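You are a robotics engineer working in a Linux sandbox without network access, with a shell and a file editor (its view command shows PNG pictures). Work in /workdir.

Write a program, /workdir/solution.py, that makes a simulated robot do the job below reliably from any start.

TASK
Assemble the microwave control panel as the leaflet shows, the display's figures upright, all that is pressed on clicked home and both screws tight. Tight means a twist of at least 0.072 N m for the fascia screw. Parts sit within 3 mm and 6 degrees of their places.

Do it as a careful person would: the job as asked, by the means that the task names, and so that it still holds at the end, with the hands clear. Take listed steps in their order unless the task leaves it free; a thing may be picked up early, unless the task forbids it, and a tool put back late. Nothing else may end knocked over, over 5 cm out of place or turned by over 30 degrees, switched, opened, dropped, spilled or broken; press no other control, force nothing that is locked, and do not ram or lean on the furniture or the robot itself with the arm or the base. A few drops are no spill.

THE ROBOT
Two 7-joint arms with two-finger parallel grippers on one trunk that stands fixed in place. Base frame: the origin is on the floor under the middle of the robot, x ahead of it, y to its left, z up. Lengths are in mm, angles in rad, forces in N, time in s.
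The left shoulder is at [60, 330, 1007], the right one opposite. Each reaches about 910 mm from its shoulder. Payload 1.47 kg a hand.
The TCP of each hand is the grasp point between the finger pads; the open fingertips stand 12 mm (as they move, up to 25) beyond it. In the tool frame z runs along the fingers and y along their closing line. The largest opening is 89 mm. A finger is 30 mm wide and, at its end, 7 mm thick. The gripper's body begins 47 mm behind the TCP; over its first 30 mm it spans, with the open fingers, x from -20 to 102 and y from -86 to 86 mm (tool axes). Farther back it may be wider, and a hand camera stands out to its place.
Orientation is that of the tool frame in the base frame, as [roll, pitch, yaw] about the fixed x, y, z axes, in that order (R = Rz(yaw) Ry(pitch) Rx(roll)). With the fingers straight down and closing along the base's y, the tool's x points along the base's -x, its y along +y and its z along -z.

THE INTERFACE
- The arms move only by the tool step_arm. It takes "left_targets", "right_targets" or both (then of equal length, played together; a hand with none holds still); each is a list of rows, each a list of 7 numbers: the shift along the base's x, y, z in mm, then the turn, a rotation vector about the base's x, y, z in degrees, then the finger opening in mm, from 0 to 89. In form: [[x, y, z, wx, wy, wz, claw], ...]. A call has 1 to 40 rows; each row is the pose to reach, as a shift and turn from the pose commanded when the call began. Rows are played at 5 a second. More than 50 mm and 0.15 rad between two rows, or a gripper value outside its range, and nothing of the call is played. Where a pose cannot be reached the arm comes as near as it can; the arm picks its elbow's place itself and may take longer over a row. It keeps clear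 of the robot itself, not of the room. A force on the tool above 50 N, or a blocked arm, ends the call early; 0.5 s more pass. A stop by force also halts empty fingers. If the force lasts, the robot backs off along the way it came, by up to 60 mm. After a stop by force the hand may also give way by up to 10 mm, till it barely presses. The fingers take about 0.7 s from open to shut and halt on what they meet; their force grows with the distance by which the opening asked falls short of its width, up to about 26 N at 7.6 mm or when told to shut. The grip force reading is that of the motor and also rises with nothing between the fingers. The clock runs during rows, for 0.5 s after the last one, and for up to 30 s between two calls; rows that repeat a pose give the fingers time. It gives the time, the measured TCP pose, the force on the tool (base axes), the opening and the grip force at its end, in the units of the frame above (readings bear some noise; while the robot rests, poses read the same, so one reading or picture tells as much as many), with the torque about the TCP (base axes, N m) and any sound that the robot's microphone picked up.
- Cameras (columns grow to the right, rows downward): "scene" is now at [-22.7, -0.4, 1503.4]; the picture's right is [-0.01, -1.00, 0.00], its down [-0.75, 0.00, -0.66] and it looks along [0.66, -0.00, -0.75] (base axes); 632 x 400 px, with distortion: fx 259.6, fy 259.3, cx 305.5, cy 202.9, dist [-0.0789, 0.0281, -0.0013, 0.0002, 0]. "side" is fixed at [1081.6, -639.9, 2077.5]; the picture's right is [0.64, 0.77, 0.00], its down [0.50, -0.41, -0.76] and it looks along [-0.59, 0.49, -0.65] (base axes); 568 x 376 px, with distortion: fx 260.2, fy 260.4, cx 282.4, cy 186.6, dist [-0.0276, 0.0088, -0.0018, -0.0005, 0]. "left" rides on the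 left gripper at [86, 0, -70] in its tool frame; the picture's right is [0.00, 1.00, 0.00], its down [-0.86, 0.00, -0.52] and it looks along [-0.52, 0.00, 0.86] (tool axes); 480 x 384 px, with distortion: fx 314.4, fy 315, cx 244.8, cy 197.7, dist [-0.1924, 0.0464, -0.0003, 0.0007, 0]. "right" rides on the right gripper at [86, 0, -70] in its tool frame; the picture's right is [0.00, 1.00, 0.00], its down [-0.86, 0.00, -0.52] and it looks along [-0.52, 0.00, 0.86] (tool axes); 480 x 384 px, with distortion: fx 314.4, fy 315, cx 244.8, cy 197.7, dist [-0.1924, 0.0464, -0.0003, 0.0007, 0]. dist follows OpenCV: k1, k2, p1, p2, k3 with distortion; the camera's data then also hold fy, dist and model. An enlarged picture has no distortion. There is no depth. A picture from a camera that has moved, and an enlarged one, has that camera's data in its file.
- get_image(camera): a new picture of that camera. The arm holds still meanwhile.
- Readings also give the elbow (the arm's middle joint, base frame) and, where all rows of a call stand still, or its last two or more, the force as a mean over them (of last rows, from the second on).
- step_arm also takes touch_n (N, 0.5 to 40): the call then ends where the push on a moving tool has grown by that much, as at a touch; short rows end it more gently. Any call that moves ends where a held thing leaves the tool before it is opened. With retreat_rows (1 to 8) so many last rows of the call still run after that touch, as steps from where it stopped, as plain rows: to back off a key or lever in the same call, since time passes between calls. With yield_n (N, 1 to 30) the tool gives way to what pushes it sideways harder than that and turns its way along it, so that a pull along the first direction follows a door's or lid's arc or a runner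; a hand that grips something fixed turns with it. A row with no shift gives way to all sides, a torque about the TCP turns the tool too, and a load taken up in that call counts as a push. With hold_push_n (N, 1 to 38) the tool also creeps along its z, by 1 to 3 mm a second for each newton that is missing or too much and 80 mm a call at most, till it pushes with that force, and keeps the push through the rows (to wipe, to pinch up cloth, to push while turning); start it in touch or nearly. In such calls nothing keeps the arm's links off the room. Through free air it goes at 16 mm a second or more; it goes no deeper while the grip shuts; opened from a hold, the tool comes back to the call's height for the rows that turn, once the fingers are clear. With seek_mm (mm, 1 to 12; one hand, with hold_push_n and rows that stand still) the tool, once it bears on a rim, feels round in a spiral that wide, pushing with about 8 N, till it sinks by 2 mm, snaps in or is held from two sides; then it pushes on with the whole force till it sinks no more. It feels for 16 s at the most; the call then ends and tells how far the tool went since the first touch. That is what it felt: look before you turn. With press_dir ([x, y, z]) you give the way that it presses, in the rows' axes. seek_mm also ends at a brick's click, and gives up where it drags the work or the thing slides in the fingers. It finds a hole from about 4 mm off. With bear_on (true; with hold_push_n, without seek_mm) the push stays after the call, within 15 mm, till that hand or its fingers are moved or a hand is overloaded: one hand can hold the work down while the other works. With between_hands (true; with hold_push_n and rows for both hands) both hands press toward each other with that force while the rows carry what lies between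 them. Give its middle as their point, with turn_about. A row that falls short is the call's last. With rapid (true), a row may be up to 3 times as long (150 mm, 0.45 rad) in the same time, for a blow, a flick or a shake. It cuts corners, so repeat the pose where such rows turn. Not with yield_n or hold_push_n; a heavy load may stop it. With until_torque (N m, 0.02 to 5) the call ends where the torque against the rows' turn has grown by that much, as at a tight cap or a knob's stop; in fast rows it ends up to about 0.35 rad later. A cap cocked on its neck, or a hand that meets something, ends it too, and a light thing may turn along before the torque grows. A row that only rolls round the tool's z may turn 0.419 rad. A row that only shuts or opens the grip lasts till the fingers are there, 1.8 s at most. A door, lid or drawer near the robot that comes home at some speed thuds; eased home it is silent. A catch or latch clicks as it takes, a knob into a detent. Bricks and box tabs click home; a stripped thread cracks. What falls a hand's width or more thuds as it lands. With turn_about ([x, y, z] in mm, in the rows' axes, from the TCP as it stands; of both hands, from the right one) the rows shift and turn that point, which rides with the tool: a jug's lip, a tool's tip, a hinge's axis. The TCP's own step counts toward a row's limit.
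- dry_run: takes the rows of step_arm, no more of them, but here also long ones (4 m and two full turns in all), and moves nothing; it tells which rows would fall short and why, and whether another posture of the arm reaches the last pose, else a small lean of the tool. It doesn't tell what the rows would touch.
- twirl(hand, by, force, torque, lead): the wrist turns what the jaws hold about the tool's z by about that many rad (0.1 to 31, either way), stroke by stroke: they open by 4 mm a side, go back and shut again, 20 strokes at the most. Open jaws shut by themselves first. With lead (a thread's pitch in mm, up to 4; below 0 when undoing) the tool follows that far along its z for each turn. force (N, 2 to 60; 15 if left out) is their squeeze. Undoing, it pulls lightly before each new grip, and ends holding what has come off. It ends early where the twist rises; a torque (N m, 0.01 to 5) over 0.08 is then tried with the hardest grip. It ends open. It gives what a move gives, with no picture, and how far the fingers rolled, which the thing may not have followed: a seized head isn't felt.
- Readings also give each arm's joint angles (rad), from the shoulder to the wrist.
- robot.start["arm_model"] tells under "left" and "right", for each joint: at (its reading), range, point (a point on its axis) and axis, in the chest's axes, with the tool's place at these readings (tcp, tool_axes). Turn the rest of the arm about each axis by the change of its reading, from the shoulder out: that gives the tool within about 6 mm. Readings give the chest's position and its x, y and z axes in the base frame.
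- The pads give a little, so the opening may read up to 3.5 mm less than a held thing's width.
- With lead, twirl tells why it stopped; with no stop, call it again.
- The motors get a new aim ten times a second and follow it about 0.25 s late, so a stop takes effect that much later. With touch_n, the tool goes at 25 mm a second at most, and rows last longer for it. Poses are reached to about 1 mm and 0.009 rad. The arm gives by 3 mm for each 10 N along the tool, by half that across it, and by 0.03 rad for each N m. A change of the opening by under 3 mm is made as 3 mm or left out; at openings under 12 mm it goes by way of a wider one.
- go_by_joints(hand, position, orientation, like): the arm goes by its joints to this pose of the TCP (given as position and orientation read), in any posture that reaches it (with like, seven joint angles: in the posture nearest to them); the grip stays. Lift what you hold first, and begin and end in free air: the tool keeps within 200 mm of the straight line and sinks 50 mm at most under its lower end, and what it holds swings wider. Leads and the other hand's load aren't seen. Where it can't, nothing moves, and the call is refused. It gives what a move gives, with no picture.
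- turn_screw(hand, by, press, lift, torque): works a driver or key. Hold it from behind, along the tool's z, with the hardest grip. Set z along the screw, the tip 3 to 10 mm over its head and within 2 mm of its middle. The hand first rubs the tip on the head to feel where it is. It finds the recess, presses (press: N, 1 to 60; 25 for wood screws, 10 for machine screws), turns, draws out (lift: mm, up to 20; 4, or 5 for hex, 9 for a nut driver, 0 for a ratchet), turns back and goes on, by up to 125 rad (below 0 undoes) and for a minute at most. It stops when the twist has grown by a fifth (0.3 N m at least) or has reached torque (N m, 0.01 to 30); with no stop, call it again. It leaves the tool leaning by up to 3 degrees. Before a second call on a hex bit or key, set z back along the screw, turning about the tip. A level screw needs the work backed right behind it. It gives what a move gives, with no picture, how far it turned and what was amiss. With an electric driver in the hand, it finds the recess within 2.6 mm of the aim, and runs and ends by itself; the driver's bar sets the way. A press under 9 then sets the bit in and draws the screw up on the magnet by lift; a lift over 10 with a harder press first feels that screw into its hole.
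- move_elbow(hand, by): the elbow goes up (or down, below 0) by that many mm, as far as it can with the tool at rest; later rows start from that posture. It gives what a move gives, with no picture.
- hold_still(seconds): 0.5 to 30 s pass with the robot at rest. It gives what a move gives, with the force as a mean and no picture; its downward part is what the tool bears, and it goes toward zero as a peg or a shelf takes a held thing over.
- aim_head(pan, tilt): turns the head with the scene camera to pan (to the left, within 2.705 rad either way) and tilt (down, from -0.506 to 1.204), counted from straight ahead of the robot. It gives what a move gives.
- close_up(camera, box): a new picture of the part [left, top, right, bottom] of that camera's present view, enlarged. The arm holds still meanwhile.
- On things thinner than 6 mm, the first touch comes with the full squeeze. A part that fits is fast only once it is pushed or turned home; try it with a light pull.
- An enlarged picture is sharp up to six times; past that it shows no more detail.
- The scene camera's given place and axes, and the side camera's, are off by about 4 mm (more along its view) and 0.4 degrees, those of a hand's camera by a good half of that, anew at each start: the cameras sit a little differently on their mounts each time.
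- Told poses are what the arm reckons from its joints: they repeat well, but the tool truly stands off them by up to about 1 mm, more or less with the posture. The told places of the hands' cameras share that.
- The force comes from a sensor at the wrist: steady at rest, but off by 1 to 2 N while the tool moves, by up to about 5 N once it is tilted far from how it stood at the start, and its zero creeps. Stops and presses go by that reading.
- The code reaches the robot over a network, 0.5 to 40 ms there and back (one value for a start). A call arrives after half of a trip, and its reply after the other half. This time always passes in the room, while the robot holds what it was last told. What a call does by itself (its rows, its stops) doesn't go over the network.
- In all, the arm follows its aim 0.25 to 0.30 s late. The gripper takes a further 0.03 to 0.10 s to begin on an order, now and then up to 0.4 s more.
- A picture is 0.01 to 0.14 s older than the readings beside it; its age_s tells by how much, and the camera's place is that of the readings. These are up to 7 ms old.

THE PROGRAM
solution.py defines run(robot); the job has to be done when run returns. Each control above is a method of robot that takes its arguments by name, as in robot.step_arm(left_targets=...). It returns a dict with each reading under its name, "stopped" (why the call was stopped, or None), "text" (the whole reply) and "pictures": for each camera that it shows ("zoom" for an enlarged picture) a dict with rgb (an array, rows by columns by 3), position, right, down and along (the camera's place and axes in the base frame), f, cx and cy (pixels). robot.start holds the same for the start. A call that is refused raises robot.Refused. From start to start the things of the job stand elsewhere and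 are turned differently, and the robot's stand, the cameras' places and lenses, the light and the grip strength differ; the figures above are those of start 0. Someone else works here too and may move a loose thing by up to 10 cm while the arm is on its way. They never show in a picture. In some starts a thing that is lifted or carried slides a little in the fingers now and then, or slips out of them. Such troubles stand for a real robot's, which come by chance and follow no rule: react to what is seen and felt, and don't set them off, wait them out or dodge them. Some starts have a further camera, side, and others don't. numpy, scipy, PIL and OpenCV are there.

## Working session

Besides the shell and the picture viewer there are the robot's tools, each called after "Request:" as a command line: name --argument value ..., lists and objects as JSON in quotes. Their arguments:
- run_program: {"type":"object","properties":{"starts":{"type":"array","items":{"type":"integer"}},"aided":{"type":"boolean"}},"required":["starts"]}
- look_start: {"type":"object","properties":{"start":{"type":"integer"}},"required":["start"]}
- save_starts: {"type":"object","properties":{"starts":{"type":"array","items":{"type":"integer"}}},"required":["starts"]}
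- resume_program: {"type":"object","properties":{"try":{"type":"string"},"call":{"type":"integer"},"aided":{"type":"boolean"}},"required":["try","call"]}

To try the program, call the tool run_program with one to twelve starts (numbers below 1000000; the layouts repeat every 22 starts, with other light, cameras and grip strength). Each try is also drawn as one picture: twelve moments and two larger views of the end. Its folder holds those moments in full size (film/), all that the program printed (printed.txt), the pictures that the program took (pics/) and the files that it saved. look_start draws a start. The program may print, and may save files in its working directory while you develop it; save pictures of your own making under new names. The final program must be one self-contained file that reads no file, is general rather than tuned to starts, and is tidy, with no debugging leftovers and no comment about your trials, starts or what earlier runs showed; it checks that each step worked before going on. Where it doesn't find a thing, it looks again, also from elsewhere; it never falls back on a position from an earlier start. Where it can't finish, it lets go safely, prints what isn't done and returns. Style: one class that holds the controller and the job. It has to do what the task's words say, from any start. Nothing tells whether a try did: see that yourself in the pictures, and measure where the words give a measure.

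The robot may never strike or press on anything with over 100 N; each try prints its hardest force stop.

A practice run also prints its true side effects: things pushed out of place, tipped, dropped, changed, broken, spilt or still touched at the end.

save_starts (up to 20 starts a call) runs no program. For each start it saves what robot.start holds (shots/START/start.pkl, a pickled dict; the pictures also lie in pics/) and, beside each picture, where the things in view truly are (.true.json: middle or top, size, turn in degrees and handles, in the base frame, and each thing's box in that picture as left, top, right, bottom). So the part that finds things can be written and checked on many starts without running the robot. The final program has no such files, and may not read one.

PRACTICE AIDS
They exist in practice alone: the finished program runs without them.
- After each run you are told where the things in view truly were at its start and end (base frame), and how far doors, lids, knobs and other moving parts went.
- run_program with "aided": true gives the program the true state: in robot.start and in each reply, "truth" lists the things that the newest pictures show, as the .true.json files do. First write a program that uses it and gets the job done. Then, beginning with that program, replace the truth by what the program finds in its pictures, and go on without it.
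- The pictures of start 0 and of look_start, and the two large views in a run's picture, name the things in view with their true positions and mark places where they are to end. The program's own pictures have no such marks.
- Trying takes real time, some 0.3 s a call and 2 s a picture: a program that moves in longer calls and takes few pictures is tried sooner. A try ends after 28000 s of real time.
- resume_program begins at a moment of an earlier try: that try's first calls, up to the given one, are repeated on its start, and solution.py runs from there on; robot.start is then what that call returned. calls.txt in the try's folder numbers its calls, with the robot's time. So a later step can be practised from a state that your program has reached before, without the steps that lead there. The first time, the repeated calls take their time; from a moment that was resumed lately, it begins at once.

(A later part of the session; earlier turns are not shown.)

View /tmp/m.png

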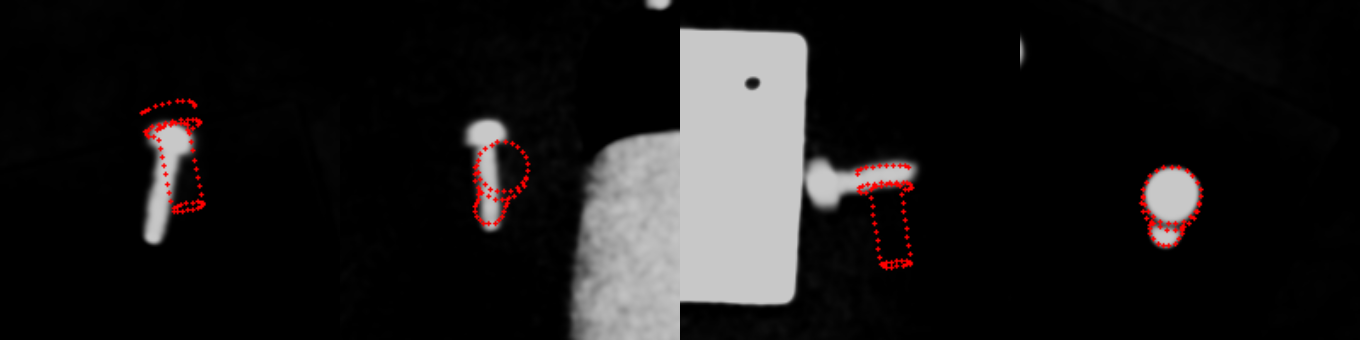

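```bash
cd /workdir; wc -l src/main.py src/main_v7.py; diff src/main_v7.py src/main.py | head -300
```

```text
  1171 src/main.py
  1126 src/main_v7.py
  2297 total
5a6
> from contextlib import suppress
121c122
<     "screw": kind("screw", (), -1, floor=-3.2, stands=8, symmetry=15, push=4),
---
>     "screw": kind("screw", ("grey", "white", "dark"), -1, floor=-3.2, stands=8, symmetry=15, push=4),
153a155
> LOOKING_DOWN = spin(y=-36) @ spin(x=180)
155c157,159
< UPRIGHT, ON_SIDE, ON_END, ON_TOP = LIES = (spin(), spin(x=90), spin(x=90) @ spin(z=90), spin(x=180))
---
> LIES = (spin(), spin(x=90), spin(x=90) @ spin(z=90), spin(x=180), spin(x=80))
> UPRIGHT, ON_SIDE, ON_END, ON_TOP, ON_RIM = LIES
> FALLEN_SCREW = shift(z=4.6) @ ON_RIM @ shift(z=-15.4)
159a164
> ON_TABLE = (20, 20, 0, 0, 0, 20)
579a585
>         inspect, count = (self.inspect_screw, 8) if part.name == "screw" else (inspect, 3)
581c587
<             self.travel(hand, self.facing(hand, np.array([x, y, TABLE]), 480, spin(y=-36) @ spin(x=180)))
---
>             self.travel(hand, self.facing(hand, np.array([x, y, TABLE]), 480, LOOKING_DOWN))
585,586c591,592
<             guesses = self.candidates(overview, part.shape, part.colours, 6)
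<             for guess in [guess for guess in guesses if part is self.panel or not self.on_panel(guess)][:3]:
---
>             guesses = self.candidates(overview, part.shape, part.colours, 2 * count)
>             for guess in [guess for guess in guesses if part is self.panel or not self.covers(self.panel, guess)][:count]:
610c616
<             fits.append(self.match(part.shape, pose, [part.view], 11, twist, (20, 20, 0, 0, 0, 20)))
---
>             fits.append(self.match(part.shape, pose, [part.view], 11, twist, ON_TABLE))
619a626,634
>     def inspect_screw(self, hand, screw, guess):
>         """The pose of a screw that lies near a guess, on the table or on its block, and how well it fits."""
>         guess[2, 3] = TABLE + self.covers(screw.block, guess) * screw.block.shape[0][5]
>         self.swing(hand, self.facing(hand, guess[:3, 3], 250, LOOKING_DOWN))
>         view = self.look(hand, guess[:3, 3], 26)
>         pose, quality = best(self.match(screw.shape, guess @ spin(z=turn) @ FALLEN_SCREW, [view], 11, 30, ON_TABLE)
>                              for turn in range(0, 360, 45))
>         return pose, quality ** 2
> 
632c647
<         """Finds the block, and a screw that stands in it."""
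---
>         """Finds the block, and a screw that stands in it or else one that has fallen."""
639,640c654,657
<         if quality < 0.25:
<             raise RuntimeError("no screw stands in the block")
---
>         if quality < 0.25 or "screw" in self.fallen:
>             screw.block = block
>             with suppress(RuntimeError):
>                 return self.find(screw)
645,646c662,664
<     def on_panel(self, pose):
<         return (abs(carry(inv(self.panel.pose), pose[:3, 3])[:2]) < (176, 36)).all()
---
>     @staticmethod
>     def covers(part, pose):
>         return (abs(carry(inv(part.pose), pose[:3, 3])[:2]) < part.shape[0][2:4]).all()
656c674
<     def locate(self, hand, shape, pose, hover, focus, radius, slack=FLAT):
---
>     def locate(self, hand, shape, pose, hover, focus, radius):
663,664c681,682
<         pose, quality = best(self.match(shape, shift(z=height) @ pose, views, 8, 3 * bool(shape[0][3]), slack)
<                              for height in (0, -2.5, 2.5))
---
>         twist = 3 * bool(shape[0][3]) if lie_of(pose) is UPRIGHT else 30
>         pose, quality = best(self.match(shape, shift(z=height) @ pose, views, 8, twist) for height in (0, -2.5, 2.5))
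710a729,733
>     def crowding(self, part, tool, span):
>         """A cost for how near the open fingers come to the things around a part."""
>         cells = (carry(tool, self.finger_points(span, 5))[:, :2] - MAP[0, 0]) / 2
>         return 40 * np.clip(1 - self.sample(part.room, cells[None, :, ::-1]) / 6, 0, 1).mean()
> 
741,743c764
<                     cells = (carry(tool, self.finger_points(span, 5))[:, :2] - MAP[0, 0]) / 2
<                     room = self.sample(part.room, cells[None, :, ::-1])
<                     total = cost + 40 * np.clip(1 - room / 6, 0, 1).mean() + abs(self.twist(hand, tool)) / 60
---
>                     total = cost + self.crowding(part, tool, span) + abs(self.twist(hand, tool)) / 60
773c794,796
<         if self.play({hand: self.way(self.aim[hand], above, 10) + self.way(above, goal, 5)}, touch_n=4):
---
>         if lie_of(part.pose) is ON_RIM:
>             self.lower(hand, goal, 4)
>         elif self.play({hand: self.way(self.aim[hand], above, 10) + self.way(above, goal, 5)}, touch_n=4):
842a866,883
>     def retrieve(self, screw, hand):
>         """Takes a fallen screw by its head with the hand nearly level, if it lies at the table's near edge and
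>         points away from it. Otherwise lays it there, turned as far toward that as the wrist allows."""
>         span, place = 2 * screw.shape[0][2], self.free_place(screw, 150 * SIDE[hand])
>         fingers, ways = FINGERS_DOWN @ shift(z=-self.fingertips(span)), []
>         error = change(screw.pose, place @ FALLEN_SCREW)
>         if abs(error[0]) < 25 and abs(error[1]) < 120 and abs(error[5]) < 35:
>             return self.pick(screw, SimpleNamespace(hand=hand, grip=shift(0, 11, 10.8) @ fingers, span=span, turn=UPRIGHT))
>         for hand, turn, offset, yaw in product(SIDE, EITHER_WAY, (0, -8, 8), (0, -90, 90)):
>             grip, goal = inv(FALLEN_SCREW) @ shift(0, offset, 0) @ turn @ fingers, place @ spin(z=yaw) @ FALLEN_SCREW
>             if self.reachable(hand, screw.pose @ grip) and self.reachable(hand, goal @ grip):
>                 ways.append((abs(yaw) + abs(offset) / 8 + self.crowding(screw, screw.pose @ grip, span), hand, grip, goal))
>         if not ways:
>             raise RuntimeError("no hand reaches the fallen screw")
>         _, hand, grip, goal = min(ways, key=lambda way: way[0])
>         self.pick(screw, SimpleNamespace(hand=hand, grip=grip, span=span, turn=UPRIGHT))
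>         self.set_down(hand, goal)
> 
847c888,890
<             if lie_of(part.pose) is not UPRIGHT:
---
>             if lie_of(part.pose) is ON_RIM:
>                 self.retrieve(part, "left" if seat[0] < 0 else "right")
>             elif lie_of(part.pose) is not UPRIGHT:
850c893
<                 return self.pick(part, plan)
---
>                 self.pick(part, plan)
855a899,900
>             if self.held:
>                 return
1055c1100
<         self.swing("right", self.facing("right", focus, 260, spin(y=-36) @ spin(x=180)))
---
>         self.swing("right", self.facing("right", focus, 260, LOOKING_DOWN))
```

```bash
cd /workdir; sed -n 1,420p src/main.py
```

```text
"""Assembles the microwave control panel with two arms and their hand cameras.

Lengths are in mm, angles in degrees and poses are 4 x 4 matrices. A part's frame lies in the middle
of its underside, with u along it, v across it and z up.
"""
from contextlib import suppress
from itertools import product
from types import SimpleNamespace

import cv2
import numpy as np
from numpy.linalg import inv, norm
from scipy.optimize import linear_sum_assignment
from scipy.spatial.transform import Rotation


def shift(x=0.0, y=0.0, z=0.0):
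    return motion([x, y, z, 0, 0, 0])


def spin(x=0.0, y=0.0, z=0.0):
    return motion([0, 0, 0, x, y, z])


def motion(six):
    """The pose of a shift and a rotation vector."""
    pose = np.eye(4)
    pose[:3, :3] = cv2.Rodrigues(np.radians(np.array(six[3:], float)))[0]
    pose[:3, 3] = six[:3]
    return pose


def change(start, end):
    """The shift and the rotation vector that lead from one pose to another."""
    turn = Rotation.from_matrix(end[:3, :3] @ start[:3, :3].T).as_rotvec(degrees=True)
    return np.r_[end[:3, 3] - start[:3, 3], turn]


def moved(pose, six):
    """The pose, shifted and turned about its own origin."""
    result = spin(*six[3:]) @ pose
    result[:3, 3] = pose[:3, 3] + six[:3]
    return result


def carry(pose, points):
    return np.asarray(points, float) @ pose[:3, :3].T + pose[:3, 3]


def best(results):
    """The one of several (thing, quality) pairs with the highest quality."""
    return max(results, key=lambda result: result[1])


def lie_of(pose):
    """The one of the ways to lie on the table that a pose comes nearest to."""
    return max(LIES, key=lambda lie: lie[2, :3] @ pose[2, :3])


def placed(shape, u, v, z):
    return [(a + u, b + v, c, d, low + z, high + z) for a, b, c, d, low, high in shape]


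# A shape lists blocks as (u, v, half length, half width, bottom, top). A block without a width is
# round, and one without a height is a mark or a hole in a surface.
ENDS = (-1, 1)
STEMS = (-13, 13, 39, 65, 91)
SHAPES = {
    "housing": [(0, 0, 176, 36, 3.3, 10.9)]
    + [(158 * end, 0, 8.5, 24.5, 12, 36.3) for end in ENDS]
    + [(158 * end, 0, 6.45, 22.5, 39.2, 39.2) for end in ENDS]
    + [(158 * end, 0, 2.15, 0, 39.2, 39.2) for end in ENDS]
    + [(138 * end, 14, 2.1, 0, 16.3, 23) for end in ENDS],
    "board": [(0, 0, 146, 22, 0, 1.6), (-11.2, 8.35, 12.9, 10.35, 1.6, 19.3)]
    + [(138 * end, 14, 2.3, 0, 1.6, 1.6) for end in ENDS]
    + [(126 * end, 0, 6, 6, 1.6, 9.6) for end in ENDS]
    + [(126 * end, 0, 3, 0, 9.6, 34.3) for end in ENDS]
    + [(u, -12, 5, 5, 1.6, 5.6) for u in STEMS]
    + [(u, -12, 2.4, 0, 5.6, 32.2) for u in STEMS]
    + [(u, 11, 5.3, 1.8, 1.6, 6.6) for u in (30.85, 68.6)]
    + [(-70, 0, 15.8, 1.9, 1.6, 6.1), (103.3, 12, 2.2, 0, 1.6, 6.6)],
    "fascia": [(0, 0, 170, 28, 0, 29.5), (-70, 0, 29.1, 13.1, 29.5, 29.5)]
    + [(158 * end, 0, 2.6, 0, 29.5, 29.5) for end in ENDS]
    + [(126 * end, 0, 3.95, 0, 29.5, 29.5) for end in ENDS]
    + [(u, -12, 3.46, 0, 29.5, 29.5) for u in STEMS]
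    + [(u, 11.2, 7.9, 1.5, 29.5, 29.5) for u in STEMS],
    "display": [(0, 0, 27.9, 11.9, 0, 22.6)],
    "relay": [(0, 0, 9.9, 6.9, 0, 16.5)],
    "buzzer": [(0, 0, 6.9, 0, 0, 13.5), (0, 0, 1.2, 0, 13.5, 13.5)],
    "knob": [(0, 0, 14.8, 0, 0, 16.4), (0, 0, 12.45, 0, 16.6, 16.6)],
    "button": [(0, 0, 7.65, 0, 0, 11.45)],
    "screw": [(0, 0, 4.4, 0, 14, 16.8), (0, 0, 2.5, 0, 1.5, 14)],
    "block": [(0, 0, 35, 16, 0, 16)],
}
SOCKETS = {"display": (16.9, 3), "relay": (6.4, 2.9), "buzzer": (3.4, 0), "knob": (4.1, 0), "button": (3.4, 0)}

# Colours as (brightness, red over green, blue over green): logarithms, relative to the table's.
PALETTE = [
    ("table", 0, 0, 0), ("table", -0.22, 0, 0), ("dark", -0.6, -0.16, 0), ("dark", -1.1, -0.03, 0),
    ("grey", 0.05, -0.2, 0), ("white", 0.6, -0.19, 0), ("wood", 0, 0.04, -0.37),
    ("orange", -0.15, 0.38, -0.7), ("orange", 0.1, 0.27, -0.35), ("yellow", 0.2, -0.05, -0.85), ("red", -0.15, 0.6, -0.03),
    ("green", -0.35, -0.65, -0.42), ("blue", -0.1, -0.43, 0.38), ("mint", -0.2, -0.55, -0.05),
    ("violet", -0.3, 0, 0.35),
]
TONE = np.float32([[0.1, 1, 0], [0.1, -1, -1], [0.1, 0, 1]])
BUTTONS = ("blue", "yellow", "white", "red", "green")


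def kind(shape, colours, side, *, handle=0, floor=3.0, stands=0.0, symmetry=360, push=8, within=3.0):
    """A kind of part: on which side it is looked for first, which block the fingers take and how far
    above that block's foot they end, how high it stands, the turn that leaves it the same, and the
    push that has to bring it within some height of its seat."""
    return dict(shape=SHAPES[shape], colours=colours, side=side, handle=SHAPES[shape][handle], floor=floor,
                stands=stands, symmetry=symmetry, push=push, within=within, support=[], socket=SOCKETS.get(shape))


KINDS = {
    "housing": kind("housing", ("dark",), 0),
    "board": kind("board", ("green", "mint", "yellow"), 0, handle=1, floor=5.5, stands=10, push=4),
    "fascia": kind("fascia", ("grey", "white"), 0),
    "block": kind("block", ("wood",), -1, symmetry=180),
    "screw": kind("screw", ("grey", "white", "dark"), -1, floor=-3.2, stands=8, symmetry=15, push=4),
    "display": kind("display", ("dark", "grey", "white", "mint"), 1, push=16),
    "relay": kind("relay", ("orange",), 1, symmetry=180),
    "buzzer": kind("buzzer", ("dark", "grey"), 1, symmetry=15),
    "knob": kind("knob", ("dark", "grey", "white"), 1, symmetry=15, within=5),
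    **{colour + " button": kind("button", (colour,), -1, symmetry=15, within=4) for colour in BUTTONS},
}


def new_part(name):
    return SimpleNamespace(name=name, pose=None, **KINDS[name])


# Where the parts belong, in the housing's frame.
BOARD_SEAT = (0, 0, 16)
BOARD_PARTS = {(-70, 0, 17.6): "display", (103.3, 12, 17.6): "buzzer",
               (30.85, 11, 17.6): "relay", (68.6, 11, 17.6): "relay"}
FASCIA_SEAT = (0, 0, 12)
FASCIA_TOP = 41.5
SCREW_SEATS = {"left": (-158, 0, 32.3), "right": (158, 0, 32.3)}
BUTTON_SEATS = [(u, -12, 43) for u in STEMS]
KNOB_SEATS = [(126 * end, 0, 43.7) for end in ENDS]
BLOCK_HOLES = (-18, 18)
SCREW_TURNS = 7
TIGHT = 0.085

SIDE = {"left": 1, "right": -1}
OTHER = {"left": "right", "right": "left"}
DOWN = [0, 0, -1]
TABLE = 740.0
CRUISE = 885.0
REACH = 640.0
FINGERS_DOWN = spin(z=90) @ spin(x=180)
LOOKING_DOWN = spin(y=-36) @ spin(x=180)
EITHER_WAY = (spin(), spin(z=180))
LIES = (spin(), spin(x=90), spin(x=90) @ spin(z=90), spin(x=180), spin(x=80))
UPRIGHT, ON_SIDE, ON_END, ON_TOP, ON_RIM = LIES
FALLEN_SCREW = shift(z=4.6) @ ON_RIM @ shift(z=-15.4)
LOOKOUTS = [("left", 570, 320), ("left", 570, 30), ("right", 570, -250),
            ("right", 640, -60), ("left", 660, 220), ("right", 660, -330), ("left", 520, 420)]
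MAP = np.stack(np.meshgrid(np.arange(440, 1000, 2.0), np.arange(-640, 640, 2.0), indexing="ij"), -1)
FLAT = (20, 20, 2, 0, 0, 20)
ON_TABLE = (20, 20, 0, 0, 0, 20)
LENS_SLACK = np.array([2.5, 2.5, 4, 0.25, 0.25, 0.25, 0.005])
TRIES = 5


class PanelAssembler:
    """The robot's controller and the job. A step that did not work raises RuntimeError."""

    def __init__(self, robot):
        self.robot, self.state = robot, dict(robot.start)
        self.aim = {hand: self.pose(hand) for hand in SIDE}
        self.claw = {hand: min(89.0, self.state[hand + "_opening"]) for hand in SIDE}
        self.optics = {hand: robot.start["pictures"][hand] for hand in SIDE}
        self.mount = {}
        for hand, picture in self.optics.items():
            camera = shift(*picture["position"])
            camera[:3, :3] = Rotation.from_matrix(
                np.c_[picture["right"], picture["down"], picture["along"]]).as_matrix()
            self.mount[hand] = inv(self.aim[hand]) @ camera
        self.lens = {hand: np.zeros(7) for hand in SIDE}
        self.clicks = 0
        self.held = {}
        self.fallen = set()
        self.clicked = False
        self.panel = new_part("housing")
        self.names = {BOARD_SEAT: "board", **BOARD_PARTS, **dict.fromkeys(SCREW_SEATS.values(), "screw"),
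                      **dict.fromkeys(KNOB_SEATS, "knob")}

    # Moving

    def call(self, control, **arguments):
        reply = getattr(self.robot, control)(**arguments)
        self.state.update(reply)
        self.clicks += any(sound in str(reply.get("heard")) for sound in ("snap", "click"))
        return reply

    def pose(self, hand):
        pose = shift(*self.state[hand + "_position"])
        pose[:3, :3] = Rotation.from_euler("xyz", self.state[hand + "_orientation"]).as_matrix()
        return pose

    def force(self, hand):
        return np.array(self.state[hand + "_ft_force"], float)

    def play(self, paths, **options):
        """Plays a list of poses for each hand and returns why it stopped early, if it did."""
        rows = {hand + "_targets": [[*change(self.aim[hand], pose).tolist(), float(self.claw[hand])] for pose in path]
                for hand, path in paths.items()}
        stopped = self.call("step_arm", **rows, **options)["stopped"]
        pressing = "hold_push_n" in options
        for hand, path in paths.items():
            if len(paths) == 1 and not pressing and norm(change(path[-1], self.pose(hand))[:3]) > 8:
                stopped = stopped or "the hand fell short"
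            self.aim[hand] = self.pose(hand) if stopped or pressing else path[-1]
        if self.held and "left the tool" in str(stopped):
            raise RuntimeError("the part slipped out of the fingers")
        return stopped

    @staticmethod
    def way(start, end, step, count=1):
        """Poses on the straight way between two, at most a step apart."""
        six = change(start, end)
        count = max(count, int(np.ceil(max(norm(six[:3]) / step, norm(six[3:]) / 8))))
        return [moved(start, six * index / count) for index in range(1, count + 1)]

    def glide(self, hand, goal, step=30, **options):
        return self.play({hand: self.way(self.aim[hand], goal, step)}, **options)

    def rise(self, hand, height, step=15):
        self.glide(hand, shift(z=height) @ self.aim[hand], step)

    def grip(self, hand, opening):
        if opening != self.claw[hand]:
            self.claw[hand] = opening
            self.play({hand: [self.aim[hand]] * 2})
        return self.state[hand + "_opening"]

    def roll(self, hand, centre, angle):
        """Rolls the hand about its own axis to an angle from the centre pose."""
        now = inv(centre) @ self.aim[hand]
        angles = np.linspace(np.degrees(np.arctan2(now[1, 0], now[0, 0])), angle, 10)
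        self.play({hand: [centre @ spin(z=angle) for angle in angles]})

    def downward(self, hand):
        """The way to press for a straight push: somewhat inward, as the loaded arm bends outward."""
        inward = (60, 330 * SIDE[hand]) - self.aim[hand][:2, 3]
        return [*(0.35 * inward / norm(inward)).tolist(), -1]

    def push(self, hand, force):
        """Presses what is held down with this force, giving way sideways, and eases off again."""
        for newtons in (force, 2)[:1 + (force > 5)]:
            self.play({hand: [self.aim[hand]] * 10}, hold_push_n=newtons, press_dir=DOWN, yield_n=1)

    def press(self, hand):
        """Presses straight down, harder and harder till something clicks, and eases off again."""
        free, clicks = self.force(hand), self.clicks
        for newtons in (14, 20, 26, 32, 37, 37):
            relief = shift(*(self.force(hand) - free)[:2] / 6)
            self.play({hand: [relief @ self.aim[hand]] * 8}, hold_push_n=newtons, press_dir=self.downward(hand))
            if self.clicks > clicks:
                break
        self.play({hand: [self.aim[hand]] * 8}, hold_push_n=2, press_dir=self.downward(hand))

    @staticmethod
    def stretch(hand, pose):
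        """How far the wrist's centre is from the shoulder with the tool at this pose."""
        arm = carry(pose, (0, 0, -247)) - (60, 330 * SIDE[hand], 1007)
        along = arm @ pose[:3, 2]
        return np.hypot(along, norm(arm - along * pose[:3, 2]) - 76)

    @staticmethod
    def twist(hand, pose):
        """How far the hand's camera is turned from facing away from the shoulder."""
        arm = complex(pose[0, 3] - 60, pose[1, 3] - 330 * SIDE[hand])
        return np.angle(complex(-pose[1, 1], pose[0, 1]) / arm, deg=True)

    def reachable(self, hand, pose):
        return abs(self.twist(hand, pose)) < 125 and all(
            self.stretch(hand, shift(z=height) @ pose) < REACH for height in (0, 45))

    def overhead(self, hand, pose):
        """The pose raised to a height fit for travel, and drawn in as far as the arm needs."""
        pose = shift(z=max(0, CRUISE - pose[2, 3])) @ pose
        while self.stretch(hand, pose) > REACH:
            inward = (60, 330 * SIDE[hand]) - pose[:2, 3]
            pose = shift(*4 * inward / norm(inward)) @ pose
        return pose

    def posture(self, hand, goal):
        """Joint angles that reach the pose with the elbow up."""
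        model = self.robot.start["arm_model"][hand]
        limits = np.array(model["range"]) + (0.12, -0.12)
        home = shift(*model["tcp"])
        home[:3, :3] = Rotation.from_matrix(np.array(model["tool_axes"]).T).as_matrix()
        bearing = np.arctan2(goal[1, 3] - 330 * SIDE[hand], goal[0, 3] - 60)
        angles = np.array([-SIDE[hand] * bearing, 0.5, 0, 1.5, 0, 1.0, SIDE[hand] * np.radians(self.twist(hand, goal))])
        for _ in range(60):
            link, points, axes = shift(*self.state["chest position"]), [], []
            for point, axis, turn in zip(np.array(model["point"]), np.array(model["axis"]), angles - model["at"]):
                points.append(carry(link, point)), axes.append(link[:3, :3] @ axis)
                link = link @ shift(*point) @ spin(*np.degrees(turn) * axis) @ shift(*-point)
            error = change(link @ home, goal) * (1, 1, 1, 3.5, 3.5, 3.5)
            if norm(error) < 0.1:
                break
            slopes = np.c_[np.cross(axes, carry(link, home[:3, 3]) - points), 200 * np.array(axes)].T
            step = slopes.T @ np.linalg.solve(slopes @ slopes.T + 25 * np.eye(6), error)
            angles = np.clip(angles + step * min(1, 0.3 / abs(step).max()), *limits.T)
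        return angles.tolist()

    def leap(self, hand, goal):
        """Moves the arm by its joints, through free air."""
        stopped = self.call("go_by_joints", hand=hand, position=goal[:3, 3].tolist(), like=self.posture(hand, goal),
                            orientation=Rotation.from_matrix(goal[:3, :3]).as_euler("xyz").tolist())["stopped"]
        self.aim[hand] = self.pose(hand) if stopped else goal
        if stopped:
            raise RuntimeError(f"the {hand} arm stopped on its way: {stopped}")

    def swing(self, hand, goal):
        """Takes the hand to the place over the goal, high above everything on the table."""
        if self.aim[hand][2, 3] < CRUISE - 5:
            self.glide(hand, self.overhead(hand, self.aim[hand]))
        goal = self.overhead(hand, goal)
        if abs(change(self.aim[hand], goal)).max() > 0.1:
            try:
                self.leap(hand, goal)
            except self.robot.Refused:
                self.leap(hand, shift(520, 200 * SIDE[hand], 950) @ spin(x=180))
                self.leap(hand, goal)

    def park(self, hand):
        self.swing(hand, shift(430, 480 * SIDE[hand], 1000) @ spin(x=180))

    def travel(self, hand, goal):
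        self.park(OTHER[hand])
        self.swing(hand, goal)

    # Seeing

    def look(self, hand, focus=None, radius=None):
        """A picture without distortion of a ball around the focus, or of all that the camera sees."""
        optics, lens = self.optics[hand], self.lens[hand]
        size = np.array(optics["rgb"].shape[1::-1], float)
        middle = half = size / 2
        if focus is not None:
            local = carry(inv(self.pose(hand) @ self.mount[hand]), focus)
            slope = local[:2] / local[2]
            bend = 1 + optics["dist"][0] * (slope @ slope) + optics["dist"][1] * (slope @ slope) ** 2
            half = size * np.clip(radius * optics["f"] / local[2] / size[1], 1 / 12, 1 / 2)
            middle = np.clip(optics["f"] * bend * slope + (optics["cx"], optics["cy"]), half, size - half)
        picture = self.call("close_up", camera=hand, box=np.r_[middle - half, middle + half].tolist())["pictures"]["zoom"]
        image = picture["rgb"].astype(np.float32)
        image *= 140 / np.percentile(image.mean(2), 90)
        tool, gap = self.pose(hand), self.state[hand + "_opening"] / 2
        blockers = [([(0, (gap + 7) * end, 15, 7, -47, self.fingertips(2 * gap)) for end in ENDS], tool)]
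        if hand in self.held:
            blockers.append((self.held[hand].shape, tool @ self.held[hand].in_hand))
        return SimpleNamespace(image=cv2.GaussianBlur(image, (0, 0), 0.5 if half[0] > 150 else 1.0), tool=tool,
                               camera=tool @ self.mount[hand] @ motion(lens[:6]), f=picture["f"] * (1 + lens[6]),
                               centre=np.array([picture["cx"], picture["cy"]]), blockers=blockers, jolt=np.zeros(3))

    def facing(self, hand, focus, distance, axes):
        """The pose with these axes from which the hand's camera looks at the focus."""
        camera = axes @ self.mount[hand]
        return shift(*(focus - distance * camera[:3, 2] - camera[:3, 3])) @ axes

    @staticmethod
    def project(view, camera, points):
        local = carry(inv(camera), points)
        return local[..., :2] / np.maximum(local[..., 2:], 1) * view.f + view.centre

    @staticmethod
    def sample(image, pixels):
        pixels = pixels.astype(np.float32)
        return cv2.remap(image, pixels[..., 0], pixels[..., 1], cv2.INTER_LINEAR)

    @staticmethod
    def outline(shape, eye):
        """Points on the edges of a shape as seen from the eye, and the edges' directions."""
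        lines, rows = [], []
        for u, v, length, width, low, high in shape:
            if width:
                posts = [(u + i * length, v + j * width) for i, j in ((1, 1), (-1, 1), (-1, -1), (1, -1))]
                lines += [((*posts[i - 1], z), (*posts[i], z)) for i in range(4) for z in {low, high}]
            else:
                angle = np.linspace(0, 2 * np.pi, int(10 + 3 * length), endpoint=False)
                cos, sin = np.cos(angle), np.sin(angle)
                rows += [np.c_[u + length * cos, v + length * sin, z + 0 * cos, -sin, cos, 0 * cos]
                         for z in {low, high}]
                way = complex(eye[0] - u, eye[1] - v)
                flanks = np.angle(way) + np.arccos(min(1, length / abs(way))) * np.array(ENDS)
                posts = np.c_[u + length * np.cos(flanks), v + length * np.sin(flanks)]
            lines += [((*post, low), (*post, high)) for post in posts if high - low > 3]
        for start, end in np.array(lines, float):
            size = norm(end - start)
            steps = np.linspace(0, 1, int(3 + size / (1.5 + size / 100)))[1:-1, None]
            rows.append(np.c_[start + steps * (end - start), (end - start) / size + 0 * steps])
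        return np.hsplit(np.vstack(rows), 2)

    @staticmethod
    def hidden(shape, points, eye, give=0.12):
        """Which points the shape hides from the eye."""
        ray = eye - points + 1e-7
        result = np.zeros(len(points), bool)
        for u, v, length, width, low, high in shape:
            if high == low:
                continue
            first = ((u - length + give, v - (width or length) + give, low + give) - points) / ray
            second = ((u + length - give, v + (width or length) - give, high - give) - points) / ray
            near, far = np.minimum(first, second).max(1), np.maximum(first, second).min(1)
            if not width:
                offset, flat = points[:, :2] - (u, v), (ray[:, :2] ** 2).sum(1)
                middle = -(offset * ray[:, :2]).sum(1) / flat
                half = middle ** 2 - ((offset ** 2).sum(1) - (length - give) ** 2) / flat
                half = np.sqrt(np.maximum(half, 0))
                near, far = np.maximum(near, middle - half), np.minimum(far, middle + half)
            result |= (far > np.maximum(near, 0)) & (near < 1)
        return result
```

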